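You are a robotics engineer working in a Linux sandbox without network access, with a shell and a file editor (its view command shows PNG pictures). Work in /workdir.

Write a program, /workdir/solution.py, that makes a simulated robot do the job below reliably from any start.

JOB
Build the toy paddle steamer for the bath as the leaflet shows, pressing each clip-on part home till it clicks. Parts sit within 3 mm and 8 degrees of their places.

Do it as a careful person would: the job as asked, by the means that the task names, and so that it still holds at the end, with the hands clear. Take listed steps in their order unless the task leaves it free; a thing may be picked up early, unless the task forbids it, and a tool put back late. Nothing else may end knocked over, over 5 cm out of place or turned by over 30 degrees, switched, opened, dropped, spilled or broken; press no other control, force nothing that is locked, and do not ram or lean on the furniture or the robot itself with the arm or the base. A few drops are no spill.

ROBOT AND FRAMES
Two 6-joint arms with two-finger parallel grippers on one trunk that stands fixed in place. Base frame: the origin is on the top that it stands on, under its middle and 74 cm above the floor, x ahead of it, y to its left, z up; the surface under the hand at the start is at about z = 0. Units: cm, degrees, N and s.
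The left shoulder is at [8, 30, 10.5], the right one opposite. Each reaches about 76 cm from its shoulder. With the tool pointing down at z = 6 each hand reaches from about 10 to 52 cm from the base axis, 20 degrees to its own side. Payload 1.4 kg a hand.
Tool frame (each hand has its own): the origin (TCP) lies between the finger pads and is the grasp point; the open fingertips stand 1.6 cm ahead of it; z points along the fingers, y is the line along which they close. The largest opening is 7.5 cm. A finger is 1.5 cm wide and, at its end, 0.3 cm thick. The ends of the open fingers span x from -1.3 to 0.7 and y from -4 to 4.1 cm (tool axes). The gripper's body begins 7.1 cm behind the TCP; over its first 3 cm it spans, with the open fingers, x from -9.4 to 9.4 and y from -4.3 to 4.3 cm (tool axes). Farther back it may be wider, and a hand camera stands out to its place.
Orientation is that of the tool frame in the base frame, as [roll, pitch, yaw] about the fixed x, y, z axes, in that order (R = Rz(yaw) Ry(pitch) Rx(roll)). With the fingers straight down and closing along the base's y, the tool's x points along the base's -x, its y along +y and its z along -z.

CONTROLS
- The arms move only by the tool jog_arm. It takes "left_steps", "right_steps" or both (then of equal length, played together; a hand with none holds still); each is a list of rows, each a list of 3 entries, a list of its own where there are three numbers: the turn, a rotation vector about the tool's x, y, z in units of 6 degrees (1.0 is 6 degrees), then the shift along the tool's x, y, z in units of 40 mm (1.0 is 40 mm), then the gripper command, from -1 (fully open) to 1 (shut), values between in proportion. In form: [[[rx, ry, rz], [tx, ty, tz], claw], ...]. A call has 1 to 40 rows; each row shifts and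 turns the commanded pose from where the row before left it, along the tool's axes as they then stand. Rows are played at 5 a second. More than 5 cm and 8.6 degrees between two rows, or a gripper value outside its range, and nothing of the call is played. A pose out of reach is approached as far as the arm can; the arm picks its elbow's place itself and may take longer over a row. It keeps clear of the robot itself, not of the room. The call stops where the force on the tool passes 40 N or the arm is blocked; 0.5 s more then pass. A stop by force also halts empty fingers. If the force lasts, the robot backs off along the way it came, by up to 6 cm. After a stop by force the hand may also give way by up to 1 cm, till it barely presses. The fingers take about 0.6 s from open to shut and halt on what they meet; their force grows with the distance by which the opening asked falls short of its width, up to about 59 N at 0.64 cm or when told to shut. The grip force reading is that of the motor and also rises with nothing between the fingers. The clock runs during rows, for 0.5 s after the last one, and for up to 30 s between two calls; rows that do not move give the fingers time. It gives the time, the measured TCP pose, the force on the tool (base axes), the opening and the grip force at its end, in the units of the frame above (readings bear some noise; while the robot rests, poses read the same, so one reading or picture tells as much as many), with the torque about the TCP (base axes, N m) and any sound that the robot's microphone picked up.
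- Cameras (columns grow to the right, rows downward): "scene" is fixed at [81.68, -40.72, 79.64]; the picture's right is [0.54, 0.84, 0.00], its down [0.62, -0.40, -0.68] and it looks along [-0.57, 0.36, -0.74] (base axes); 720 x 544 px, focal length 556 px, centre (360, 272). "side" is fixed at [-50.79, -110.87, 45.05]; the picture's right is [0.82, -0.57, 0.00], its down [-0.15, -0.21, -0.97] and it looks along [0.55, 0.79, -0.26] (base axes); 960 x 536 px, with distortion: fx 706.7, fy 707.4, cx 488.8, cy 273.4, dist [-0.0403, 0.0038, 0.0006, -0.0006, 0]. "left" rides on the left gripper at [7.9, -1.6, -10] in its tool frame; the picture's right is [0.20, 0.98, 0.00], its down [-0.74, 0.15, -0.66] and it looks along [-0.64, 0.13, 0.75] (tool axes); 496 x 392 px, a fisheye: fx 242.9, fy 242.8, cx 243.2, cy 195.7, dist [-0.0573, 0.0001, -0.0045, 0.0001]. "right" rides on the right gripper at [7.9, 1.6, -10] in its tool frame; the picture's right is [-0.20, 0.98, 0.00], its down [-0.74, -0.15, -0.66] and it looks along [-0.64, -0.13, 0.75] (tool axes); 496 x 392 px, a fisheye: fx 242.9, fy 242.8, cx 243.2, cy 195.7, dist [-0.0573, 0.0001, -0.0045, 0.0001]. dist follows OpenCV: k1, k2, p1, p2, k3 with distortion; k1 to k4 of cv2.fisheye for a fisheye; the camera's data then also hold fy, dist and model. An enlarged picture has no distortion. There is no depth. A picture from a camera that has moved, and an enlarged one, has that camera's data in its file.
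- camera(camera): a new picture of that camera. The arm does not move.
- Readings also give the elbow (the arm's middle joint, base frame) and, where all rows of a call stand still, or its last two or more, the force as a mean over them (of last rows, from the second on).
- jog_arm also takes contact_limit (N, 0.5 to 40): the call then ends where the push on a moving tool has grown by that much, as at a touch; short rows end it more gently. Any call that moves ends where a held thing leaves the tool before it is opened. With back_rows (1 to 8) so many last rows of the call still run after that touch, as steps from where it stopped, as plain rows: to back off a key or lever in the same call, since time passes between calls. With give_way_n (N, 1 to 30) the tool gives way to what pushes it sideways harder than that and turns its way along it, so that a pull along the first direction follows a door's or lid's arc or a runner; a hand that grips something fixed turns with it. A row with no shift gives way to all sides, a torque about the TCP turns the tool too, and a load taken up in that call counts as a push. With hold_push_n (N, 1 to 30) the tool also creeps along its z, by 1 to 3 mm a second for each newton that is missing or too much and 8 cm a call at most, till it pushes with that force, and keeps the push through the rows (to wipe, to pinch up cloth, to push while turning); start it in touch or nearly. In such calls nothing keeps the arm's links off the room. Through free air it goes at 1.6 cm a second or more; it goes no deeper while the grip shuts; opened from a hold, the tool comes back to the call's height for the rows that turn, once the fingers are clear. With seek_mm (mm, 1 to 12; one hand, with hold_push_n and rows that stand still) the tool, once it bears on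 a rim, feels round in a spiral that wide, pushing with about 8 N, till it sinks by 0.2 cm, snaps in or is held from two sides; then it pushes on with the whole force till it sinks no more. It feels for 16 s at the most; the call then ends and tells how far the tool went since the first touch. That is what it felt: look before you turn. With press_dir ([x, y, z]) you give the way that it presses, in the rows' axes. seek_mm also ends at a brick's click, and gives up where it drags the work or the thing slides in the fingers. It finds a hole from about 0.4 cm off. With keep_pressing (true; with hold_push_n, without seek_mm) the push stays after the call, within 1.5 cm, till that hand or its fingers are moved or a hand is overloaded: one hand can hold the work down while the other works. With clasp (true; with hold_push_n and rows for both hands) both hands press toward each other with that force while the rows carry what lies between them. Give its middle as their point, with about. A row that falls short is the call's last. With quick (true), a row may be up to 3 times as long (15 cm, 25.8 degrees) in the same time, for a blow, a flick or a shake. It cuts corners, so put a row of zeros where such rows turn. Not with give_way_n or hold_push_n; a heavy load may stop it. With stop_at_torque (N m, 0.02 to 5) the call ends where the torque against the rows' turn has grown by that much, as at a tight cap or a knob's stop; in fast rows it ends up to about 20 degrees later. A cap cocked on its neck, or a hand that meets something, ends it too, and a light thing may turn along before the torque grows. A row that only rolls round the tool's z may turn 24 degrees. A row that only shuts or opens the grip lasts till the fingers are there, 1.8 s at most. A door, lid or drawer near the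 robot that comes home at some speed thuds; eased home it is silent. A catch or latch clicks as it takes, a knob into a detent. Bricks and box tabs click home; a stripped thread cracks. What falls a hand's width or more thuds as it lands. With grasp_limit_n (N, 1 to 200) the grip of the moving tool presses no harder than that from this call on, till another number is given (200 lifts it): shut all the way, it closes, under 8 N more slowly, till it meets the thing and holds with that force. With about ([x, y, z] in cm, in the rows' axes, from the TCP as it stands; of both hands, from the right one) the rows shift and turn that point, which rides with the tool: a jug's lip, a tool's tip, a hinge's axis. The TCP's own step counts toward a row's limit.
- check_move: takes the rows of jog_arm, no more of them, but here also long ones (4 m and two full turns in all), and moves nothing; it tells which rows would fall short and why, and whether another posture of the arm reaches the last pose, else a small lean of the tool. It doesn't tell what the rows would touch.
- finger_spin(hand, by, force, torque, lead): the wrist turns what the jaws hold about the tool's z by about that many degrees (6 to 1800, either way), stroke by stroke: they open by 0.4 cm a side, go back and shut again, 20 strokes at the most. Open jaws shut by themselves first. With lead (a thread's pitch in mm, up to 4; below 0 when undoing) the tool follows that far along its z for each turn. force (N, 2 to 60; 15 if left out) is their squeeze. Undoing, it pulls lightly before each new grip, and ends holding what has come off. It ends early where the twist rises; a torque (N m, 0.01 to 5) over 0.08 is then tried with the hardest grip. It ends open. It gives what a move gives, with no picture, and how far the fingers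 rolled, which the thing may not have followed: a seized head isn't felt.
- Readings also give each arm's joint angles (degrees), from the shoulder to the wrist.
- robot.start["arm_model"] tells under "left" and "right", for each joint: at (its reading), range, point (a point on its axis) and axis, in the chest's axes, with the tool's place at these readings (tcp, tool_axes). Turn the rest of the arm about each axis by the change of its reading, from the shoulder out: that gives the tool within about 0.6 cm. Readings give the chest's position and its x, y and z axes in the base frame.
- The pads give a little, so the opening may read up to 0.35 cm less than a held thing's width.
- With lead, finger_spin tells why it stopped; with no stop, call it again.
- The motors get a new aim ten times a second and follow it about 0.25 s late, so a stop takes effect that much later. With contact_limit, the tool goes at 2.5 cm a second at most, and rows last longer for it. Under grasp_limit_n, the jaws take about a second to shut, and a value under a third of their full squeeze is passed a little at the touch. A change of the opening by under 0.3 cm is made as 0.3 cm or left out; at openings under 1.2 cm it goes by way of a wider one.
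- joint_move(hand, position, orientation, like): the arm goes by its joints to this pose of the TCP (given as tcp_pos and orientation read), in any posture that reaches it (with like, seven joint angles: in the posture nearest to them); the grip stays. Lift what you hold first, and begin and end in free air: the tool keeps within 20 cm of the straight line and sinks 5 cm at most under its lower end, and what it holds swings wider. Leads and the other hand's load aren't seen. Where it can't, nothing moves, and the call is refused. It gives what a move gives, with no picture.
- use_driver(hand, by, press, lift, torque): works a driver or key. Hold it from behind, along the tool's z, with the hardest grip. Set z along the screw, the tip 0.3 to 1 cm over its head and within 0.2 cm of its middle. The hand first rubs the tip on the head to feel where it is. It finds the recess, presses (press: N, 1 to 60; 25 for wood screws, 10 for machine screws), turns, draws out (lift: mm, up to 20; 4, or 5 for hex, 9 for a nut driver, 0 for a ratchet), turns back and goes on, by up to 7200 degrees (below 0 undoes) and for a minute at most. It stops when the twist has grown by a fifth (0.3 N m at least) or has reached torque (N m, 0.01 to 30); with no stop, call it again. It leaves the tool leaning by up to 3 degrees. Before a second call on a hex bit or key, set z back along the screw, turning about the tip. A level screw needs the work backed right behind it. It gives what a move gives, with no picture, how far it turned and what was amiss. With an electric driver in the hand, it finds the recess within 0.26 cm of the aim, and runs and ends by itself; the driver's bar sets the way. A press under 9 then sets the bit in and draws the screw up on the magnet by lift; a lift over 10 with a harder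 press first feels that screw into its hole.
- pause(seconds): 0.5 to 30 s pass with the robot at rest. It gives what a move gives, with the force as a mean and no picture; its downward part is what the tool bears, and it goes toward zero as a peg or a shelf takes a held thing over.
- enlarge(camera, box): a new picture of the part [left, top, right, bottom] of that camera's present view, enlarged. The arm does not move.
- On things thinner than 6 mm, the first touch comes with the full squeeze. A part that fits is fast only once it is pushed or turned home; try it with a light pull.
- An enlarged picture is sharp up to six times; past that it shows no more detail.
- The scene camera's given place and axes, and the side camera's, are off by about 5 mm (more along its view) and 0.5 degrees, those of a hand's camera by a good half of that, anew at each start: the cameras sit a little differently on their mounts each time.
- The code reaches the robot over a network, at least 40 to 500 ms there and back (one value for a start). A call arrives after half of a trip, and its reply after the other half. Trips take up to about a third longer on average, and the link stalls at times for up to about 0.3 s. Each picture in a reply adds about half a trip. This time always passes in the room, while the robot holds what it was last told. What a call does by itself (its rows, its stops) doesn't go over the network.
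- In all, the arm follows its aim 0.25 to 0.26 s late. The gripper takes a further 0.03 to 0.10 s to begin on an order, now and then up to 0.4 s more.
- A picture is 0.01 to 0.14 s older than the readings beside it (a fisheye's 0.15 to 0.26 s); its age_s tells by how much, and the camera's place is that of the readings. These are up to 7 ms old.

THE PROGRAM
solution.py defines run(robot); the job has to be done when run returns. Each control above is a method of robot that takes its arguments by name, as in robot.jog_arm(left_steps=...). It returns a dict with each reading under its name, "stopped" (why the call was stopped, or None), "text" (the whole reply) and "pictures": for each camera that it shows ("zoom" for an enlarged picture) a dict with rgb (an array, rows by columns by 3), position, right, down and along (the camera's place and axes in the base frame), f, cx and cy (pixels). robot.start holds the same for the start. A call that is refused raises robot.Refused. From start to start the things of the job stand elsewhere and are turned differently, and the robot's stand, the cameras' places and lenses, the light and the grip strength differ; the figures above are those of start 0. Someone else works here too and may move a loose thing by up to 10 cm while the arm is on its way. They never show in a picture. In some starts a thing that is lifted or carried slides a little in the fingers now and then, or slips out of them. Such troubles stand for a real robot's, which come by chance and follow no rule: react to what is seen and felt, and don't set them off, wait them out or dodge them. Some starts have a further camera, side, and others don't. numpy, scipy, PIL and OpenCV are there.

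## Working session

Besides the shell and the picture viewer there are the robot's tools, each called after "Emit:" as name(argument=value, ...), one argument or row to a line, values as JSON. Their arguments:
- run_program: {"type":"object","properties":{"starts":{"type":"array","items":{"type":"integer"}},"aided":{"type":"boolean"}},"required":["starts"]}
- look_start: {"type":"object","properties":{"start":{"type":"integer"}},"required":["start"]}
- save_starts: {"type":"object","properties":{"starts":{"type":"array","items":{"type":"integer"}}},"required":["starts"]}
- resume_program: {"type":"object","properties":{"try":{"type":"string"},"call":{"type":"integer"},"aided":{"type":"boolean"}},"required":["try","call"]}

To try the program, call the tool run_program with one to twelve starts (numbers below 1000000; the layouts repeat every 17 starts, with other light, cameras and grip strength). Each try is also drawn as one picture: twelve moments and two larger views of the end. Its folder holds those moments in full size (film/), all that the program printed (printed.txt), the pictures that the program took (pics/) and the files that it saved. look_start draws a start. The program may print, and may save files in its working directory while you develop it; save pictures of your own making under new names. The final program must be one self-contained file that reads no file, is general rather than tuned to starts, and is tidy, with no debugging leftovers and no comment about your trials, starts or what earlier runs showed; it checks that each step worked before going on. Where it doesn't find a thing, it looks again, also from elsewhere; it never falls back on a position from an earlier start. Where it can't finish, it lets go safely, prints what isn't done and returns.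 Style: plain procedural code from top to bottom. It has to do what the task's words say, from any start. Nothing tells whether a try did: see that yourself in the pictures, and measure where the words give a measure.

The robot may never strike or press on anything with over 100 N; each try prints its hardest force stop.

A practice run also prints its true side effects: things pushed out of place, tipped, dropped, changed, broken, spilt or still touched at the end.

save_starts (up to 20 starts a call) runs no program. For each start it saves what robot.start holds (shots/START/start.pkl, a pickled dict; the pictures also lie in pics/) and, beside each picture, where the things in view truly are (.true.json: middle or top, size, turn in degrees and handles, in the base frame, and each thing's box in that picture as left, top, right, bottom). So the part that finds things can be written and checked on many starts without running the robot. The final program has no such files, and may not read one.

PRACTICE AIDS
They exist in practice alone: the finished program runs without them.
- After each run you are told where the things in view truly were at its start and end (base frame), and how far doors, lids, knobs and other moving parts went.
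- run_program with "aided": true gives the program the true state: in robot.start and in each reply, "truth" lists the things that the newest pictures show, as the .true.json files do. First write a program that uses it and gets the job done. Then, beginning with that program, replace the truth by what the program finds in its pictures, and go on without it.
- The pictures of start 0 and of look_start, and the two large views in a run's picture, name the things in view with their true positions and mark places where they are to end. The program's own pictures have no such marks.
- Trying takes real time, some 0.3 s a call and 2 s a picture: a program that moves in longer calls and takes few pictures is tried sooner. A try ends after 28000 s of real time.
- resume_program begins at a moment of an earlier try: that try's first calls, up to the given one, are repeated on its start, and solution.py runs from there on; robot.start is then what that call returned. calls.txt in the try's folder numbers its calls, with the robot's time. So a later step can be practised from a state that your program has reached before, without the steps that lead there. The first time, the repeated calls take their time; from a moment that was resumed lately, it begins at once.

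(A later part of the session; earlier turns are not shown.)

```bash
cd /workdir; cat p/30_fit.py p/35_search.py
```

```text
# ---------------------------------------------------------------- fitting shapes to pictures

OPPONENT = np.array([[0.577, 0.577, 0.577], [1.06, -1.06, 0], [0.61, 0.61, -1.22]], np.float32)


def make_view(picture, camera=None):
    """A pinhole picture, ready for fitting, with its camera's pose."""
    if camera is None:
        camera = given_camera(picture)
    rgb = cv2.GaussianBlur(picture["rgb"].astype(np.float32), (0, 0), 0.7)
    return dict(T=camera, f=picture["f"], c=np.array([picture["cx"], picture["cy"]]) - 0.5, image=rgb @ OPPONENT.T,
                size=np.array(rgb.shape[1::-1]))


def given_camera(picture):
    u, _, vt = np.linalg.svd(np.array([picture["right"], picture["down"], picture["along"]]).T)
    return pose(u @ vt, picture["position"])


def pixels(view, X):
    """Where points in the camera's frame fall in the picture."""
    return view["f"] * X[..., :2] / np.maximum(X[..., 2:], 0.3) + view["c"]


def project(view, points):
    return pixels(view, apply(inv(view["T"]), points))


def rays(view, uv):
    uv = np.asarray(uv, float)
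    return np.concatenate([(uv - view["c"]) / view["f"], np.ones(uv.shape[:-1] + (1,))], -1)


def in_picture(view, uv, margin=2):
    return ((uv > margin) & (uv < view["size"] - 1 - margin)).all(-1)


def cast(view, bodies, uv):
    """The depth, colour and normal of what the bodies (mesh, pose) show at the pixels uv."""
    n = len(uv)
    depth, colour, normal = np.full(n, 1e3), np.full(n, -1), np.zeros((n, 3))
    to_camera, ray = inv(view["T"]), rays(view, uv)
    for shape, T in bodies if n else ():
        M = to_camera @ T
        centre = apply(M, shape["middle"])
        near = np.flatnonzero(norm(np.cross(unit(ray), centre)) < shape["radius"])
        if not len(near) or centre[2] < -shape["radius"]:
            continue
        X, N = apply(M, shape["V"]), shape["N"] @ M[:3, :3].T
        offset = (N * X[shape["F"][:, 0]]).sum(1)
        faces = np.flatnonzero((offset < 0) & (X[shape["F"], 2].max(1) > 0.3))
        corners = X[shape["F"][faces]]
        flat = pixels(view, corners)
        cut = corners[:, :, 2].min(1, keepdims=True) < 0.3
        low = np.where(cut, -1e6, flat.min(1)).astype(np.float32)
        high = np.where(cut, 1e6, flat.max(1)).astype(np.float32)
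        u, v = uv[near].astype(np.float32).T[:, :, None]
        i, j = np.nonzero((u >= low[:, 0]) & (u <= high[:, 0]) & (v >= low[:, 1]) & (v <= high[:, 1]))
        i = near[i]
        hit = (np.einsum("nkc,nc->nk", np.cross(corners, corners[:, [1, 2, 0]])[j], ray[i]) <= 0).all(1)
        i, j = i[hit], faces[j[hit]]
        z = offset[j] / np.minimum((N[j] * ray[i]).sum(1), -1e-12)
        np.minimum.at(depth, i, z)
        first = z <= depth[i]
        colour[i[first]], normal[i[first]] = shape["C"][j[first]], N[j[first]]
    return depth, colour, normal


def edge_points(view, bodies, others, count):
    """About count points on the visible edges of the bodies, which the others may hide."""
    to_camera, ends, names = inv(view["T"]), [], []
    for k, (shape, T) in enumerate(bodies):
        M = to_camera @ T
        facing = (shape["N"] * (shape["V"][shape["F"][:, 0]] - inv(M)[:3, 3])).sum(1) < 0
        a, b = facing[shape["EF"]].T
        chosen = np.flatnonzero((a != b) | (a & shape["sharp"]))
        ends.append(apply(M, shape["V"][shape["E"][chosen]]))
        names.append(np.c_[np.full(len(chosen), k), chosen])
    ends, names = np.vstack(ends), np.vstack(names)
    length = norm(ends[:, 1] - ends[:, 0])
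    step = view["f"] * length / np.maximum(ends[:, :, 2].mean(1), 5.0)
    total = np.r_[0, np.cumsum(step)]
    at = np.arange(1.0, total[-1], 2.0)
    e = np.searchsorted(total, at) - 1
    t = (at - total[e]) / step[e]
    X = ends[e, 0] + t[:, None] * (ends[e, 1] - ends[e, 0])
    seen = np.flatnonzero(in_picture(view, pixels(view, X)) & (X[:, 2] > 2))
    seen = seen[np.unique(np.linspace(0, len(seen) - 1, min(len(seen), int(1.5 * count))).astype(int))]
    e, t, X = e[seen], t[seen], X[seen]
    uv = pixels(view, X)
    along = pixels(view, X + 0.01 * unit(ends[e, 1] - ends[e, 0])) - uv
    across = unit(along)[:, ::-1] * [1, -1]
    sides = cast(view, list(bodies) + list(others), np.vstack([uv - 0.04 * across, uv + 0.04 * across]))
    depth, colour, normal = (s.reshape((2, len(uv)) + s.shape[1:]) for s in sides)
    outline = (np.abs(depth[0] - depth[1]) > 0.1) | (colour[0] != colour[1])
    keep = ((np.abs(depth.min(0) - X[:, 2]) < 0.04) & (outline | ((normal[0] * normal[1]).sum(1) < 0.94))
            & (norm(along) * X[:, 2] > 0.002 * view["f"]))
    return dict(X=apply(view["T"], X[keep]), uv=uv[keep], across=across[keep], colour=colour.T[keep],
                behind=(depth > X[:, 2] + 0.1).T[keep], border=(colour[0] != colour[1])[keep], name=names[e[keep]],
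                t=t[keep])


def sample(image, uv):
    uv = uv.astype(np.float32)
    return cv2.remap(image, uv[..., 0], uv[..., 1], cv2.INTER_LINEAR, borderMode=cv2.BORDER_REPLICATE)


def edge_peaks(view, points, reach):
    """The steps in colour on a line across each edge point: their offsets in pixels and their strengths, 0 to 1."""
    offsets = np.arange(-reach - 2, reach + 3)
    line = points["uv"][:, None] + offsets[:, None] * points["across"][:, None]
    along = 1.5 * points["across"][:, None, ::-1] * [1, -1]
    profile = sum(sample(view["image"], line + k * along) for k in (-1, 0, 1)) / 3
    slope = norm(profile[:, 2:] - profile[:, :-2]) / 2
    a, b, c = slope[:, :-2], slope[:, 1:-1], slope[:, 2:]
    contrast = b / (0.012 * profile[:, 2:-2, 0] + 1.5)
    strength = np.where((b > a) & (b >= c) & in_picture(view, line[:, 2:-2]), contrast ** 2 / (contrast ** 2 + 4), 0)
    strength *= 0.25 + 0.75 * b / (b.max(1, keepdims=True) + 1e-6)
    where = offsets[2:-2] + 0.5 * (a - c) / np.minimum(a - 2 * b + c, -1e-6)
    best = np.argsort(-strength, 1)[:, :4]
    return np.take_along_axis(where, best, 1), np.take_along_axis(strength, best, 1)


def sensitivity(view, points, pivot):
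    """How far each edge point moves across its edge, in pixels, for a turn about the pivot and a shift."""
    X, n = apply(inv(view["T"]), points["X"]), points["across"]
    g = (view["f"] / X[:, 2:] * np.c_[n, -(n * X[:, :2]).sum(1) / X[:, 2]]) @ view["T"][:3, :3].T
    return np.c_[np.cross(points["X"] - pivot, g), g]


def spread(turn, move):
    """The information matrix of a pose known to within these degrees and cm."""
    return np.diag(np.r_[np.radians(np.broadcast_to(turn, 3)), np.broadcast_to(move, 3)] ** -2.0)


def match(J, where, strength, d, sigma):
    """Soft pairing of model edges with steps in the picture: the weight and the aim of each edge point."""
    w = strength * np.exp(-0.5 * ((where - (J @ d)[:, None]) / sigma[:, None]) ** 2)
    total = w.sum(1)
    return total / (total + 0.12), (w * where).sum(1) / (total + 1e-12)


def fit(views, pieces, T, prior, reach, others=(), pivot=None, mean=None, count=300, rounds=3):
    """Fits a body of pieces (mesh, pose in the body) to the views, from T on, searching reach cm round its edges.

    The prior is the information matrix of the pose mean (else T), taken about the body's point pivot.
    """
    pivot = apply(pieces[0][1], pieces[0][0]["middle"]) if pivot is None else pivot
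    mean = T if mean is None else mean
    result = dict(T=T, support=0.0, points=0, data=0 * prior, each=[0.0] * len(views))
    for k in range(rounds):
        centre, rows = apply(T, pivot), []
        for i, view in enumerate(views):
            points = edge_points(view, [(shape, T @ M) for shape, M in pieces], others, count)
            if len(points["uv"]) >= 8:
                scale = view["f"] / np.median(apply(inv(view["T"]), points["X"])[:, 2])
                px = int(np.clip(reach * scale / 2.5 ** k, 3, 40))
                rows.append((sensitivity(view, points, centre), *edge_peaks(view, points, px),
                             np.full(len(points["uv"]), px), np.full(len(points["uv"]), i), points["border"]))
        if not rows:
            break
        J, where, strength, px, index, border = (np.concatenate(column) for column in zip(*rows))
        off, d = difference(T, mean, pivot), np.zeros(6)
        for share in (0.6, 0.45, 0.33, 0.25, 0.18, 0.13, 0.1):
            sigma = np.maximum(share * px, 0.8)
            w, aim = match(J, where, strength, d, sigma)
            JW = J.T * (w / sigma ** 2)
            information = JW @ J + prior
            d = np.linalg.solve(information, JW @ aim - prior @ off)
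        T = nudge(T, d, centre)
        w = match(J, where, strength, d, np.full(len(J), 0.8))[0]
        worth = np.where(border, 1.0, 0.4)
        result = dict(T=T, support=w @ worth / worth.sum(), points=len(w), data=JW @ J,
                      each=[(w * worth)[index == i].sum() / (worth[index == i].sum() + 1e-9)
                            for i in range(len(views))])
    return result


def slide(view, bodies, others, reach, count=150):
    """The shift across the line of sight, of reach cm at most, that lays the bodies' edges best on the picture's."""
    points = edge_points(view, bodies, others, count)
    if len(points["uv"]) < 8:
        return np.zeros(3)
    scale = view["f"] / np.median(apply(inv(view["T"]), points["X"])[:, 2])
    k = min(1.0, 12 / (reach * scale))
    gx, gy = edge_field(cv2.resize(view["image"], None, fx=k, fy=k, interpolation=cv2.INTER_AREA))
    grid = np.stack(np.meshgrid(*[np.arange(-12, 13) * reach * scale * k / 12] * 2), -1).reshape(-1, 2)
    uv = ((points["uv"] + 0.5) * k - 0.5)[:, None] + grid
    double = (points["across"] @ [1, 1j]) ** 2
    score = np.maximum(sample(gx, uv) * double.real[:, None] + sample(gy, uv) * double.imag[:, None], 0).mean(0)
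    best = np.argmax(score * (1 - 0.15 * (norm(grid) / (reach * scale * k)) ** 2))
    return view["T"][:3, :2] @ grid[best] / (k * scale)


def edge_field(image):
    """The picture's edges as vectors at twice their normals' angle, up to 1 long."""
    dx, dy = cv2.Sobel(image, -1, 1, 0, scale=0.125), cv2.Sobel(image, -1, 0, 1, scale=0.125)
    xx, yy, xy = (dx * dx).sum(2), (dy * dy).sum(2), (dx * dy).sum(2)
    scale = xx + yy + (0.025 * image[:, :, 0] + 2.5) ** 2
    return (xx - yy) / scale, 2 * xy / scale


# ---------------------------------------------------------------- finding parts in pictures

# hue, its tolerance and the least saturation of each coloured material
HUES = dict(blue=(218, 16, 0.35), green=(132, 24, 0.25), red=(359, 11, 0.4), tan=(39, 11, 0.27), cream=(50, 14, 0.22),
            brown=(20, 10, 0.33), yellow=(48, 9, 0.5), teal=(180, 17, 0.35), orange=(25, 9, 0.55),
            purple=(275, 24, 0.2), wood=(30, 10, 0.27))


def rise(x, middle, width):
    return 0.5 + 0.5 * np.tanh((x - middle) / width)


def likeness(image, colour):
    """How much each pixel looks like the material, 0 to 1."""
    rgb = np.clip(image @ np.linalg.inv(OPPONENT).T, 0, 255).reshape(-1, image.shape[-2], 3)
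    hue, saturation, value = np.moveaxis(cv2.cvtColor(rgb, cv2.COLOR_RGB2HSV).reshape(image.shape), -1, 0)
    saturation = saturation * value / (value + 8)
    if colour in HUES:
        middle, width, least = HUES[colour]
        return rise(-np.abs((hue - middle + 180) % 360 - 180), -width, 0.4 * width) * rise(saturation, least, 0.07)
    if colour in ("black", "glass", "none", "hand"):
        return rise(-value, -75, 25) * rise(-saturation * value, -30, 12)
    return rise(-saturation, -0.3, 0.07) * rise(value, 110 if colour == "white" else 35, 40 if colour == "white" else 15)


def looking(direction):
    """Camera axes with z along the direction."""
    return turn_between([0, 0, 1], unit(direction))


def aimed(view, point, scale, half):
    """The view turned toward a point, at scale pixels per cm there and half pixels to each side."""
    to = point - view["T"][:3, 3]
    T = pose(view["T"][:3, :3] @ looking(to @ view["T"][:3, :3]), view["T"][:3, 3])
    new = dict(T=T, f=scale * norm(to), c=np.array([half, half], float), size=np.array([2 * half + 1] * 2))
    over = int(np.clip(np.ceil(view["f"] / new["f"]), 1, 4))
    fine = (np.arange((2 * half + 1) * over) + 0.5) / over - 0.5
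    uv = pixels(view, rays(new, np.stack(np.meshgrid(fine, fine), -1)) @ (view["T"][:3, :3].T @ T[:3, :3]).T)
    new["image"] = cv2.resize(sample(view["image"], uv), tuple(new["size"]), interpolation=cv2.INTER_AREA)
    return new


def body_points(view, bodies, others, count):
    """A grid of pixels on the bodies, with the colour that each should show."""
    corners = np.vstack([project(view, apply(T, shape["V"])) for shape, T in bodies])
    low, high = np.maximum(corners.min(0), 0), np.minimum(corners.max(0), view["size"] - 1)
    if (high <= low).any():
        return np.zeros((0, 2)), np.zeros(0, int)
    step = np.sqrt(np.prod(high - low) / count)
    uv = np.stack(np.meshgrid(*[np.arange(a + 0.43 * step, b, step) for a, b in zip(low, high)]), -1).reshape(-1, 2)
    depth, colour, _ = cast(view, bodies, uv)
    keep = (colour >= 0) & (depth <= cast(view, others, uv)[0])
    return uv[keep], colour[keep]


def beyond(points, distance):
    """Pixels just outside the outline, with the colour just inside it."""
    outline = points["behind"].any(1) & points["border"]
    side = points["behind"][outline, 1].astype(int)
    uv = points["uv"][outline] + distance * (2 * side[:, None] - 1) * points["across"][outline]
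    return uv, points["colour"][outline][np.arange(len(side)), 1 - side]


TEMPLATE_RADIUS = 18
TEMPLATES = {}


def templates(kind):
    """The part's edges and colours as seen from all round: (axes, pixels, edge angles, colours, weights) each."""
    if kind not in TEMPLATES:
        shape, TEMPLATES[kind] = SHAPES[kind], []
        k = np.arange(160) + 0.5
        z, a = 1 - k / 80, k * 2.39996
        directions = np.c_[np.sqrt(1 - z * z) * np.cos(a), np.sqrt(1 - z * z) * np.sin(a), z]
        if kind in ROUND:
            directions = np.array([ry(a)[:, 2] for a in range(5, 180, 10)])
        elif kind == "shaft":
            directions = np.array([rx(a)[:, 2] for a in range(-85, 5, 10)])
        for direction in directions:
            axes, far = looking(direction), 40.0
            view = dict(T=pose(axes, shape["middle"] - far * direction), f=4 * TEMPLATE_RADIUS * far / shape["radius"],
                        c=np.array([200.0, 200.0]), size=np.array([401, 401]))
            edges = edge_points(view, [(shape, HERE)], (), 120)
            groups = [(edges["uv"], np.angle(edges["across"] @ [1, 1j]), np.where(edges["border"], 1, 0.4), 48, 0.6)]
            for (uv, colour), count, weight in ((body_points(view, [(shape, HERE)], (), 120), 24, 0.3),
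                                                (beyond(edges, 10), 16, -0.15)):
                groups.append((uv, colour, np.ones(len(uv)), count, weight))
            chosen = []
            for uv, what, worth, count, weight in groups:
                pick = np.linspace(0, len(uv) - 1, count).astype(int)
                chosen.append(((uv[pick] - 200) / 4 @ [1, 1j], what[pick], weight * worth[pick] / worth[pick].sum()))
            at, what, weight = zip(*chosen)
            TEMPLATES[kind].append((axes, np.concatenate(at), what[0], np.concatenate(what[1:]), np.concatenate(weight)))
    return TEMPLATES[kind]


def guesses(view, kind, point, radius, allowed, number):
    """The poses within radius of the point that match the picture best, coarsely."""
    shape = SHAPES[kind]
    scale = TEMPLATE_RADIUS / shape["radius"]
    reach = int(np.ceil(radius * scale / 2)) * 2
    half = reach + TEMPLATE_RADIUS + 6
    small = aimed(view, point, scale, half)
    gx, gy = edge_field(small["image"])
    maps = [cv2.GaussianBlur(cv2.dilate(np.maximum(gx * np.cos(a) + gy * np.sin(a), 0), np.ones((2, 2))), (0, 0), 0.8)
            for a in np.arange(12) * np.pi / 6]
    colours = np.unique(shape["C"])
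    maps = np.array(maps + [likeness(small["image"], COLOURS[c]) for c in colours], np.float32)
    side = 2 * half + 1
    grid = np.stack(np.meshgrid(*[np.arange(-reach, reach + 1, 2)] * 2), -1).reshape(-1, 2)
    grid = grid[norm(grid) <= reach + 1]
    offsets, found = (grid[:, 1] + half) * side + grid[:, 0] + half, []
    spins = np.arange(0, 360, 12)
    turns = np.array([small["T"][:3, :3] @ rz(a) for a in spins])
    for axes, at, angles, colour, weight in templates(kind):
        R = turns @ axes.T
        use = np.flatnonzero(allowed(R))
        if len(use):
            a = np.radians(spins[use])[:, None]
            xy = at * np.exp(1j * a)
            channel = np.c_[np.round((angles + a) * 12 / np.pi).astype(int) % 12,
                            np.tile(12 + np.searchsorted(colours, colour), (len(use), 1))]
            index = (channel * side + np.round(xy.imag).astype(int)) * side + np.round(xy.real).astype(int)
            score = weight.astype(np.float32) @ maps.ravel()[index[:, :, None] + offsets]
            found += zip(score.max(1), R[use], grid[score.argmax(1)])
    chosen = []
    for score, R, uv in sorted(found, key=lambda f: -f[0])[:40 * number]:
        middle = apply(small["T"], rays(small, uv + half) * norm(point - small["T"][:3, 3]))
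        T = pose(R, middle - R @ shape["middle"])
        if len(chosen) < number and not any(alike(kind, T, other, 0.3 * shape["radius"], 22) for other in chosen):
            chosen.append(T)
    return chosen


def symmetries(kind):
    """The turns about a part's middle that leave its look as it is; round parts may also spin freely."""
    half_turns = [rz(0), rz(180)]
    if kind == "ballast":
        return [rz(a) @ rx(b) for a in range(0, 360, 90) for b in (0, 180)]
    if kind == "shaft":
        return [R @ ry(a) for R in half_turns for a in range(0, 360, 30)]
    if kind in ("ring", "barrel"):
        return [rx(0), rx(180)]
    return half_turns if kind in ("motor", "knob", "guard", "wheelhouse") else half_turns[:1]


SYMMETRIES = {kind: np.array(symmetries(kind), float) for kind in SHAPES}


def nearest_twin(kind, T, other):
    """Of the poses that look like T, the one that is turned most like the other."""
    options = T[:3, :3] @ SYMMETRIES[kind]
    if kind in ROUND:
        R = options[np.argmax(options[:, :, 2] @ other[:3, 2])]
        R = turn_between(other[:3, 2], R[:, 2]) @ other[:3, :3]
    else:
        R = options[np.argmax((options * other[:3, :3]).sum((1, 2)))]
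    return pose(R, apply(T, SHAPES[kind]["middle"]) - R @ SHAPES[kind]["middle"])


def alike(kind, A, B, move, turn):
    middle = SHAPES[kind]["middle"]
    return (norm(apply(A, middle) - apply(B, middle)) < move
            and angle(nearest_twin(kind, A, B)[:3, :3] @ B[:3, :3].T) < turn)


def colour_match(view, shape, T, others):
    """The share of the part's pixels that have its colour, less a little for that colour just outside it."""
    def share(uv, colour):
        inside = in_picture(view, uv, 0)
        if inside.sum() < 4:
            return 0.0
        seen, colour = sample(view["image"], uv[inside][None]), colour[inside]
        return sum(likeness(seen[:, colour == c], COLOURS[c]).sum() for c in np.unique(colour)) / len(colour)

    distance = 0.2 * view["f"] / norm(apply(T, shape["middle"]) - view["T"][:3, 3])
    outside = beyond(edge_points(view, [(shape, T)], others, 60), distance)
    return share(*body_points(view, [(shape, T)], others, 150)), share(*outside)


def search(view, kind, point, radius, allowed, others=(), depth=1.0, number=8):
    """The best fit of a part within radius of the point, whose distance from the camera is known to within depth."""
    shape, found = SHAPES[kind], []
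    sight = looking(point - view["T"][:3, 3])
    prior = spread(25, 1)
    prior[3:, 3:] = sight @ np.diag(np.array([1.0, 1.0, depth]) ** -2.0) @ sight.T
    for T in guesses(view, kind, point, radius, allowed, number):
        result = fit([view], [(shape, HERE)], T, prior, 0.25 * shape["radius"], others, count=100, rounds=2)
        found.append((result["support"], result["T"], T))
    best = []
    for _, T, mean in sorted(found, key=lambda f: -f[0])[:(number + 1) // 2]:
        result = fit([view], [(shape, HERE)], T, prior, 0.12 * shape["radius"], others, mean=mean, count=200)
        inside, outside = colour_match(view, shape, result["T"], others)
        plain = kind in ("ballast", "cabin", "mast")
        result["colour"] = inside
        result["score"] = result["support"] * (0.4 + 0.6 * inside) * (1 if plain else 1 - 0.4 * outside)
        best.append(result)
    return max(best, key=lambda r: r["score"], default=dict(score=0.0, support=0.0, points=0, T=None))
```

```bash
cd /workdir; cat p/40_arm.py p/45_room.py
```

```text
# ---------------------------------------------------------------- the arms

# A posture holds the angles of the base, shoulder and elbow and of the wrist's pitch, sway and roll.
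SIDE = dict(left=1, right=-1)
LOWEST = np.array([-140, -80, -70, -87, -87, -117])
HIGHEST = np.array([140, 115, 82, 87, 87, 117])
LINKS = np.array([(0, 0, 0), (2, 0, 0), (0, 0, 26.4), (24.5, 0, 6), (7.4, 0, 0), (0, 0, 0)])
AXES = (2, 1, 1, 1, 2, 0)
TOOL = pose(ry(90), (16.63, 0, -4.4))
WIDEST = 7.5

# The errors of an arm's readings: joint offsets, the shoulder's pose, a part that passes as the arm moves on,
# and the pose of the camera's mount about the fingertips. Turns are in radians.
OFFSETS, FOOT, PASSING, MOUNT = (slice(k, k + 6) for k in range(0, 24, 6))
DOUBT = np.r_[[0.04] * 6, [0.01] * 3, 2.5, 2.5, 0.2, [0.0035] * 3, [0.11] * 3, [0.006] * 3, [0.05] * 3]


def chain(q):
    """The frames of the six joints and of the tool, seen from the shoulder, for one posture or many."""
    q, T, frames = np.radians(q), HERE, []
    for j, axis in enumerate(AXES):
        a, b = (axis + 1) % 3, (axis + 2) % 3
        M = np.zeros(q.shape[:-1] + (4, 4)) + pose(None, LINKS[j])
        M[..., a, a] = M[..., b, b] = np.cos(q[..., j])
        M[..., b, a] = np.sin(q[..., j])
        M[..., a, b] = -M[..., b, a]
        T = T @ M
        frames.append(T)
    return np.stack(frames + [T @ TOOL], -3)


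def solve(T):
    """The postures that put the tool at the poses T, seen from the shoulder; they pass a limit where none does."""
    R = T[..., :3, :3] @ TOOL[:3, :3].T
    x, y, z = np.moveaxis(T[..., :3, 3] - R @ TOOL[:3, 3], -1, 0)
    base = np.arctan2(y, x)
    c, s = np.cos(base)[..., None], np.sin(base)[..., None]
    ahead, aside = c * R[..., 0, :] + s * R[..., 1, :], c * R[..., 1, :] - s * R[..., 0, :]
    pitch = np.arctan2(-R[..., 2, 0], ahead[..., 0])
    u, v = np.hypot(x, y) - LINKS[1, 0] - LINKS[4, 0] * np.cos(pitch), z + LINKS[4, 0] * np.sin(pitch)
    upper, lower, far = norm(LINKS[2]), norm(LINKS[3]), np.hypot(u, v)
    shoulder = np.arctan2(u, v) - np.arccos(np.clip((upper ** 2 + far ** 2 - lower ** 2) / (2 * upper * far), -1, 1))
    forearm = (np.arctan2(upper * np.cos(shoulder) - v, u - upper * np.sin(shoulder))
               + np.arctan2(LINKS[3, 2], LINKS[3, 0]))
    return np.degrees(np.stack([base, shoulder, forearm - shoulder, pitch - forearm,
                                np.arcsin(np.clip(aside[..., 0], -1, 1)),
                                np.arctan2(-aside[..., 2], aside[..., 1])], -1))


def own_side(arm, q):
    """A posture of the left arm, mirrored if the arm is the right one."""
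    return q * np.array([SIDE[arm["hand"]], 1, 1, 1, SIDE[arm["hand"]], SIDE[arm["hand"]]], float)


def leeway(q):
    """How far the postures lie inside the joints' limits."""
    return np.minimum(q - LOWEST, HIGHEST - q).min(-1)


def slip(d):
    return pose(rot(d[:3]), d[3:])


def tool_reading(hand, reply):
    R = Rotation.from_euler("xyz", reply[hand + "_orientation"], degrees=True).as_matrix()
    return pose(R, reply[hand + "_tcp_pos"])


def make_arm(world, robot, hand):
    lens = robot.start["pictures"][hand]
    arm = dict(world=world, robot=robot, hand=hand, shoulder=shift(6, 30 * SIDE[hand], 10.5), errors=np.zeros(24),
               doubt=np.diag(DOUBT ** 2), lens=lens, held=None, located=False, adrift=False, opening=WIDEST,
               camera=inv(tool_reading(hand, robot.start)) @ given_camera(lens))
    read(arm, robot.start)
    arm["aim"] = arm["q"]
    return arm


def read(arm, reply):
    """Takes in the readings of a reply."""
    hand = arm["hand"]
    q = solve(inv(arm["shoulder"]) @ tool_reading(hand, reply))
    keep = np.ones(24)
    keep[PASSING] = np.exp(-norm(q - arm.get("q", q)) / 10)
    arm["errors"] = arm["errors"] * keep
    arm["doubt"] = arm["doubt"] * np.outer(keep, keep) + np.diag((1 - keep ** 2) * DOUBT ** 2)
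    arm.update(q=q, gap=reply[hand + "_finger_gap"], force=np.array(reply[hand + "_wrist_force"]), reply=reply,
               moved=True)
    for sound in ("snap", "pop"):
        arm["world"][sound] += sound in str(reply.get("heard"))


def frames_of(arm, q=None, errors=None):
    """Where the joints and the tool truly are, at the present posture or at others."""
    errors = arm["errors"] if errors is None else errors
    frames = arm["shoulder"] @ slip(errors[FOOT]) @ chain((arm["q"] if q is None else q) + np.degrees(errors[OFFSETS]))
    frames[..., 6, :, :] = frames[..., 6, :, :] @ slip(errors[PASSING])
    return frames


def tool(arm, q=None):
    return frames_of(arm, q)[..., 6, :, :]


def mount(arm, errors=None):
    """The camera's pose in the tool's frame."""
    return slip((arm["errors"] if errors is None else errors)[MOUNT]) @ arm["camera"]


def posture(arm, T):
    """The joint readings at which the tool truly is at the poses T."""
    errors = arm["errors"]
    return (solve(inv(arm["shoulder"] @ slip(errors[FOOT])) @ T @ inv(slip(errors[PASSING])))
            - np.degrees(errors[OFFSETS]))


def jacobian(arm, point, q=None):
    """How a point that rides with the tool moves, in cm for each radian of each joint."""
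    frames = frames_of(arm, q)[..., :6, :, :]
    axes = np.stack([frames[..., j, :3, axis] for j, axis in enumerate(AXES)], -2)
    return np.swapaxes(np.cross(axes, point[..., None, :] - frames[..., :3, 3]), -1, -2)


def between(a, b, cm, degrees):
    """Postures from just after a up to b, so close that the tool shifts and turns by no more than this."""
    T = chain(np.linspace(a, b, 9))[:, 6]
    turn = np.degrees(norm(rotvec(np.swapaxes(T[:-1, :3, :3], 1, 2) @ T[1:, :3, :3])))
    count = int(np.ceil(8.2 * max(norm(np.diff(T[:, :3, 3], axis=0)).max() / cm, turn.max() / degrees, 0.01)))
    return np.linspace(a, b, count + 1)[1:]


def rows_for(path, opening):
    """The rows that lead the tool from the first posture through the others."""
    T = chain(np.array(path))[:, 6]
    return [[(np.degrees(rotvec(D[:3, :3])) / 6).tolist(), (D[:3, 3] / 4).tolist(), 1 - 2 * opening / WIDEST]
            for D in (inv(a) @ b for a, b in zip(T, T[1:]))]


def jog(arm, postures, opening=None, cm=4.0, degrees=8.0, rest=1, **options):
    """Leads the arm's command through the postures, then holds it for rest rows. Tells whether it got there."""
    arm["opening"] = arm["opening"] if opening is None else float(np.clip(opening, 0, WIDEST))
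    path = [arm["aim"]]
    for q in postures:
        path.extend(between(path[-1], np.clip(q, LOWEST, HIGHEST), cm, degrees))
    rows = rows_for(path + [path[-1]] * rest, arm["opening"])
    for k in range(0, len(rows), 40):
        read(arm, arm["robot"].jog_arm(**{arm["hand"] + "_steps": rows[k:k + 40]}, **options))
        if arm["reply"]["stopped"] or "out of reach" in arm["reply"]["text"]:
            arm.update(aim=arm["q"], adrift=True)
            return False
    arm["aim"] = path[-1]
    return True


def steady(arm):
    """Sends the arm to the pose that it is meant to have, since a move that is cut short leaves its command unknown."""
    q = np.clip(arm["aim"], LOWEST + 1, HIGHEST - 1)
    T = arm["shoulder"] @ chain(q)[6]
    turn = Rotation.from_matrix(T[:3, :3]).as_euler("xyz", degrees=True)
    try:
        read(arm, arm["robot"].joint_move(hand=arm["hand"], position=T[:3, 3].tolist(), orientation=turn.tolist(),
                                          like=list(arm["reply"][arm["hand"] + "_joint angles"])))
    except arm["robot"].Refused:
        return
    arm.update(aim=arm["q"] if arm["reply"]["stopped"] else q, adrift=bool(arm["reply"]["stopped"]))


# ---------------------------------------------------------------- keeping clear of things

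CELL = 0.2
RINGS = np.array([0, 1, 2, 3, 5, 7, 10, 14, 19, 25, 32])
CORNER, CELLS = np.array([-30.0, -85.0]), (525, 850)


@cache
def skin(kind):
    """Points close together all over a shape, but for the board's great flat faces."""
    shape, chance = SHAPES[kind], np.random.default_rng(0)
    faces = np.repeat(shape["F"], np.ceil(shape["area"] * (shape["area"] < 300) / 0.007).astype(int), 0)
    points = (shape["V"][faces] * chance.dirichlet([1, 1, 1], len(faces))[:, :, None]).sum(1)
    return chance.permutation(np.vstack([points, shape["V"]]))


def cells(corner, shape, points):
    ij = np.clip(((points[..., :2] - corner) / CELL).astype(int), 0, np.array(shape[:2]) - 1)
    return ij[..., 0], ij[..., 1]


def pile(corner, heights, points):
    np.maximum.at(heights, cells(corner, heights.shape, points), points[:, 2].astype(np.float32))


def make_field(corner, heights):
    """For each cell of a height map, the greatest heights within rings of growing size."""
    layers = [heights]
    for k in range(1, RINGS[-1] + 1):
        heights = cv2.dilate(heights, cv2.getStructuringElement(cv2.MORPH_CROSS if k % 2 else cv2.MORPH_RECT, (3, 3)))
        if k in RINGS:
            layers.append(heights)
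    return dict(corner=corner, layers=np.stack(layers, -1))


def clearance(field, centres, radii):
    """The least gap between each set of balls and the things of the field."""
    above = centres[..., 2:].astype(np.float32) - field["layers"][cells(field["corner"], field["layers"].shape, centres)]
    across = (np.r_[0, RINGS[:-1] + 0.5] * CELL).astype(np.float32)
    distance = np.sqrt((np.maximum(above, 0) ** 2 + across ** 2).min(-1)) + np.minimum(above[..., 0], 0)
    return (np.minimum(distance, RINGS[-1] * CELL) - radii).min(-1)


def fixed_heights(world):
    """The height map of the table with the board, the leaflet's stand and the robot's own feet."""
    boat, xy = world["boat"], CORNER + CELL * (np.moveaxis(np.indices(CELLS), 0, -1) + 0.5)
    x, y = np.moveaxis((xy - boat[:2, 3]) @ boat[:2, :2], -1, 0)
    low, high = SHAPES["board"]["V"].min(0), SHAPES["board"]["V"].max(0)
    heights = np.where((x > low[0]) & (x < high[0]) & (y > low[1]) & (y < high[1]), BOARD_TOP, 0).astype(np.float32)
    pile(CORNER, heights, apply(boat, skin("board")))
    leaflet = (np.abs(x + 0.5) < 22) & (y > 11.1)
    heights[leaflet] = np.minimum(1.75 * (y[leaflet] - 11), 28)
    left, right = (frames_of(arm)[0, :2, 3] for arm in world["arms"].values())
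    across = unit(left - right)
    xy = (xy - (left + right) / 2) @ np.array([(across[1], -across[0]), across]).T + (6, 0)
    for side in SIDE.values():
        heights[(np.abs(xy - (6, 30 * side)) < (4.2, 10.2)).all(-1)] = 2
        heights[norm(xy - (6, 30 * side)) < 6.5] = 14
    heights[norm(xy) < 6.5] = 5
    heights[(np.abs(xy + (10, 0)) < (13.5, 3.5)).all(-1)] = 99
    return heights


def room(world, without=None, step=None):
    """The field of all that stands on the table, but for one part; with a step, as it will be when that is due."""
    heights = world["ground"].copy()
    earlier = LEAFLET[:LEAFLET.index(step)] if step else []
    for kind, T in ([(s["kind"], seat_of(world, s)) for s in earlier]
                    + [(part["kind"], part["T"]) for part in world["parts"] if part is not without]):
        if T is not None:
            pile(CORNER, heights, apply(T, skin(kind)))
    return make_field(CORNER, heights)


def own_field(kind, T, floor):
    """The field of one part alone, on a floor of this height."""
    reach = SHAPES[kind]["radius"] + 7
    corner = apply(T, SHAPES[kind]["middle"])[:2] - reach
    heights = np.full((int(2 * reach / CELL),) * 2, floor, np.float32)
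    pile(corner, heights, apply(T, skin(kind)))
    return make_field(corner, heights)


def hand_balls():
    """Balls that fill the hand, fingertips first: x, y, z, radius and the share of the opening that they move by."""
    balls = []
    for below in (0.12, 0.45, 0.85, 1.35, 2.0, 2.8, 3.7, 4.8, 6.0, 7.2):
        z = FINGER[0, 0] - below
        back, front, inner, outer = (np.interp(-z, -FINGER[:, 0], column) for column in FINGER[:, 1:].T)
        r = (outer - inner) / 2
        for x in np.linspace(back + r, front - r, int(np.clip((front - back) / (4 * r) + 1.5, 4, 5))):
            balls += [(x, side * (inner + r), z, r, side / 2) for side in (1, -1)]
    balls += [(-8.9, side * 1.3, -6.6, 1.2, side / 2) for side in (1, -1)]
    balls += [(x, y, -7.7, 1.8, 0) for x in (-8.3, -5.5, -2.7, 0.1) for y in (-3, -1, 1, 3)]
    balls += [(-4.4, 0, z, 3.6, 0) for z in (-11, -14.5)]
    balls += [(x, y, z, r, 0) for x, z, r in ((8.8, -11.2, 2.1), (5.5, -12.5, 1.2), (2, -12.5, 1.2)) for y in (-1.5, 1.5)]
    return np.array(balls)


HAND = hand_balls()


def hand_clearance(field, T, opening, balls=HAND):
    """The clearance of the hand at each of the poses T."""
    if len(T) > 1000:
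        halves = zip(np.array_split(T, 2), np.array_split(np.broadcast_to(opening, len(T)), 2))
        return np.concatenate([hand_clearance(field, *half, balls) for half in halves])
    local = balls[:, :3] + np.multiply.outer(np.multiply.outer(opening, balls[:, 4]), [0, 1, 0])
    return clearance(field, local @ np.swapaxes(T[:, :3, :3], 1, 2) + T[:, None, :3, 3], balls[:, 3])


def arm_clearance(field, frames):
    """The clearance of the forearm and wrist from the field, and of the hand from its own upper arm."""
    shoulder, elbow, wrist, hand = (frames[:, j, None, :3, 3] for j in (1, 2, 3, 4))
    balls = np.concatenate([elbow + np.linspace(0, 1, 5)[:, None] * (wrist - elbow), hand], 1)
    T = frames[:, 6]
    ends = np.array([(9, 0, -11), (0, 0, 0), (-8, 0, -7)]) @ np.swapaxes(T[:, :3, :3], 1, 2) + T[:, None, :3, 3]
    share = np.clip(((ends - shoulder) * (elbow - shoulder)).sum(-1, keepdims=True) / norm(LINKS[2]) ** 2, 0, 1)
    return np.minimum(clearance(field, balls, 4.8), norm(ends - shoulder - share * (elbow - shoulder)).min(1) - 7)


def clearance_at(arm, field, q, opening):
    """The clearance of the arm and of what it holds, at each of the postures q."""
    frames = frames_of(arm, q)
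    T = frames[:, 6]
    gap = np.minimum(hand_clearance(field, T, opening), arm_clearance(field, frames))
    if arm["held"]:
        kind = arm["held"]["kind"]
        points = apply(arm["held"]["grip"], skin(kind)[:int(80 * SHAPES[kind]["radius"])])
        gap = np.minimum(gap, clearance(field, points @ np.swapaxes(T[:, :3, :3], 1, 2) + T[:, None, :3, 3], 0.1))
    return gap


def raised(arm, q, height):
    """A posture near q with the tool higher by about this much; the tool leans outward where it has to."""
    for lean in (0, 1, 2, 3):
        T = shift(0, 0, height) @ tool(arm, q)
        T[:3, :3] = rot(-np.radians(lean * height) * frames_of(arm, q)[1, :3, 1]) @ T[:3, :3]
        if leeway(posture(arm, T)) > 0:
            return posture(arm, T)
    return q - [0, 1.3 * height, 0, 0, 0, 0]


def clear_way(field, arm, goal, opening, high):
    """The first of some ever higher ways to a posture that keeps clear of everything, else the roomiest."""
    start, width = arm["aim"], arm["gap"] if arm["held"] else max(arm["gap"], opening or 0)
    ends = chain(np.array([start, goal]))[:, 6, :3, 3]
    room_at_ends = clearance_at(arm, field, np.array([start, goal]), width)
    ways = [[goal]] + [[raised(arm, start, a), raised(arm, goal, b), goal] for a, b in
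                       ((2, 2), (5, 2), (2, 5), (5, 5), (10, 5), (5, 10), (10, 10), (16, 16))]
    ways += [[raised(arm, start, h), np.r_[start[0], bent, 0, start[5]], np.r_[goal[0], bent, 0, goal[5]],
              raised(arm, goal, h), goal] for bent in ((-15, 15, 45), (0, -10, 45)) for h in (5, 12)]
    tried = []
    for way in ways[8:] if high else ways:
        q = np.vstack([between(a, b, 0.8, 3) for a, b in zip([start] + way, way)])
        away = norm(chain(q)[:, 6, None, :3, 3] - ends)
        needed = np.minimum(1.2 if arm["located"] else 1.5, (room_at_ends - 0.3 + 0.25 * away).min(1))
        tried.append(((clearance_at(arm, field, q, width) - needed).min(), way))
        if tried[-1][0] >= -0.01:
            break
    note("travel", arm["hand"], goal, len(tried), "short %.2f" % max(t[0] for t in tried))  #DEV
    return max(tried, key=lambda t: t[0])[1]


def travel(world, arm, goal, opening=None):
    """Takes the arm to a posture, by a high way if a low one is barred. Tells whether it got there."""
    for high in (False, True) if leeway(goal) > -1 else ():
        if arm["adrift"]:
            steady(arm)
        if jog(arm, clear_way(room(world, arm["held"]), arm, goal, opening, high), opening):
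            return True
        note("TRAVEL CUT SHORT", arm["q"], goal)  #DEV
        jog(arm, [raised(arm, arm["aim"], 3)])
    return False


def allowed(arm, goal):
    """Asks the robot whether the arm may come down to a pose of the tool without meeting the robot itself."""
    q = posture(arm, goal)
    path = [arm["aim"], *between(arm["aim"], raised(arm, q, 12), 10, 25), raised(arm, q, 6), raised(arm, q, 3), q]
    try:
        text = arm["robot"].check_move(**{arm["hand"] + "_steps": rows_for(path, arm["opening"])})["text"]
    except arm["robot"].Refused:
        return True
    note("   allowed?", text)  #DEV
    return f" {len(path) - 1} (row" not in text
```

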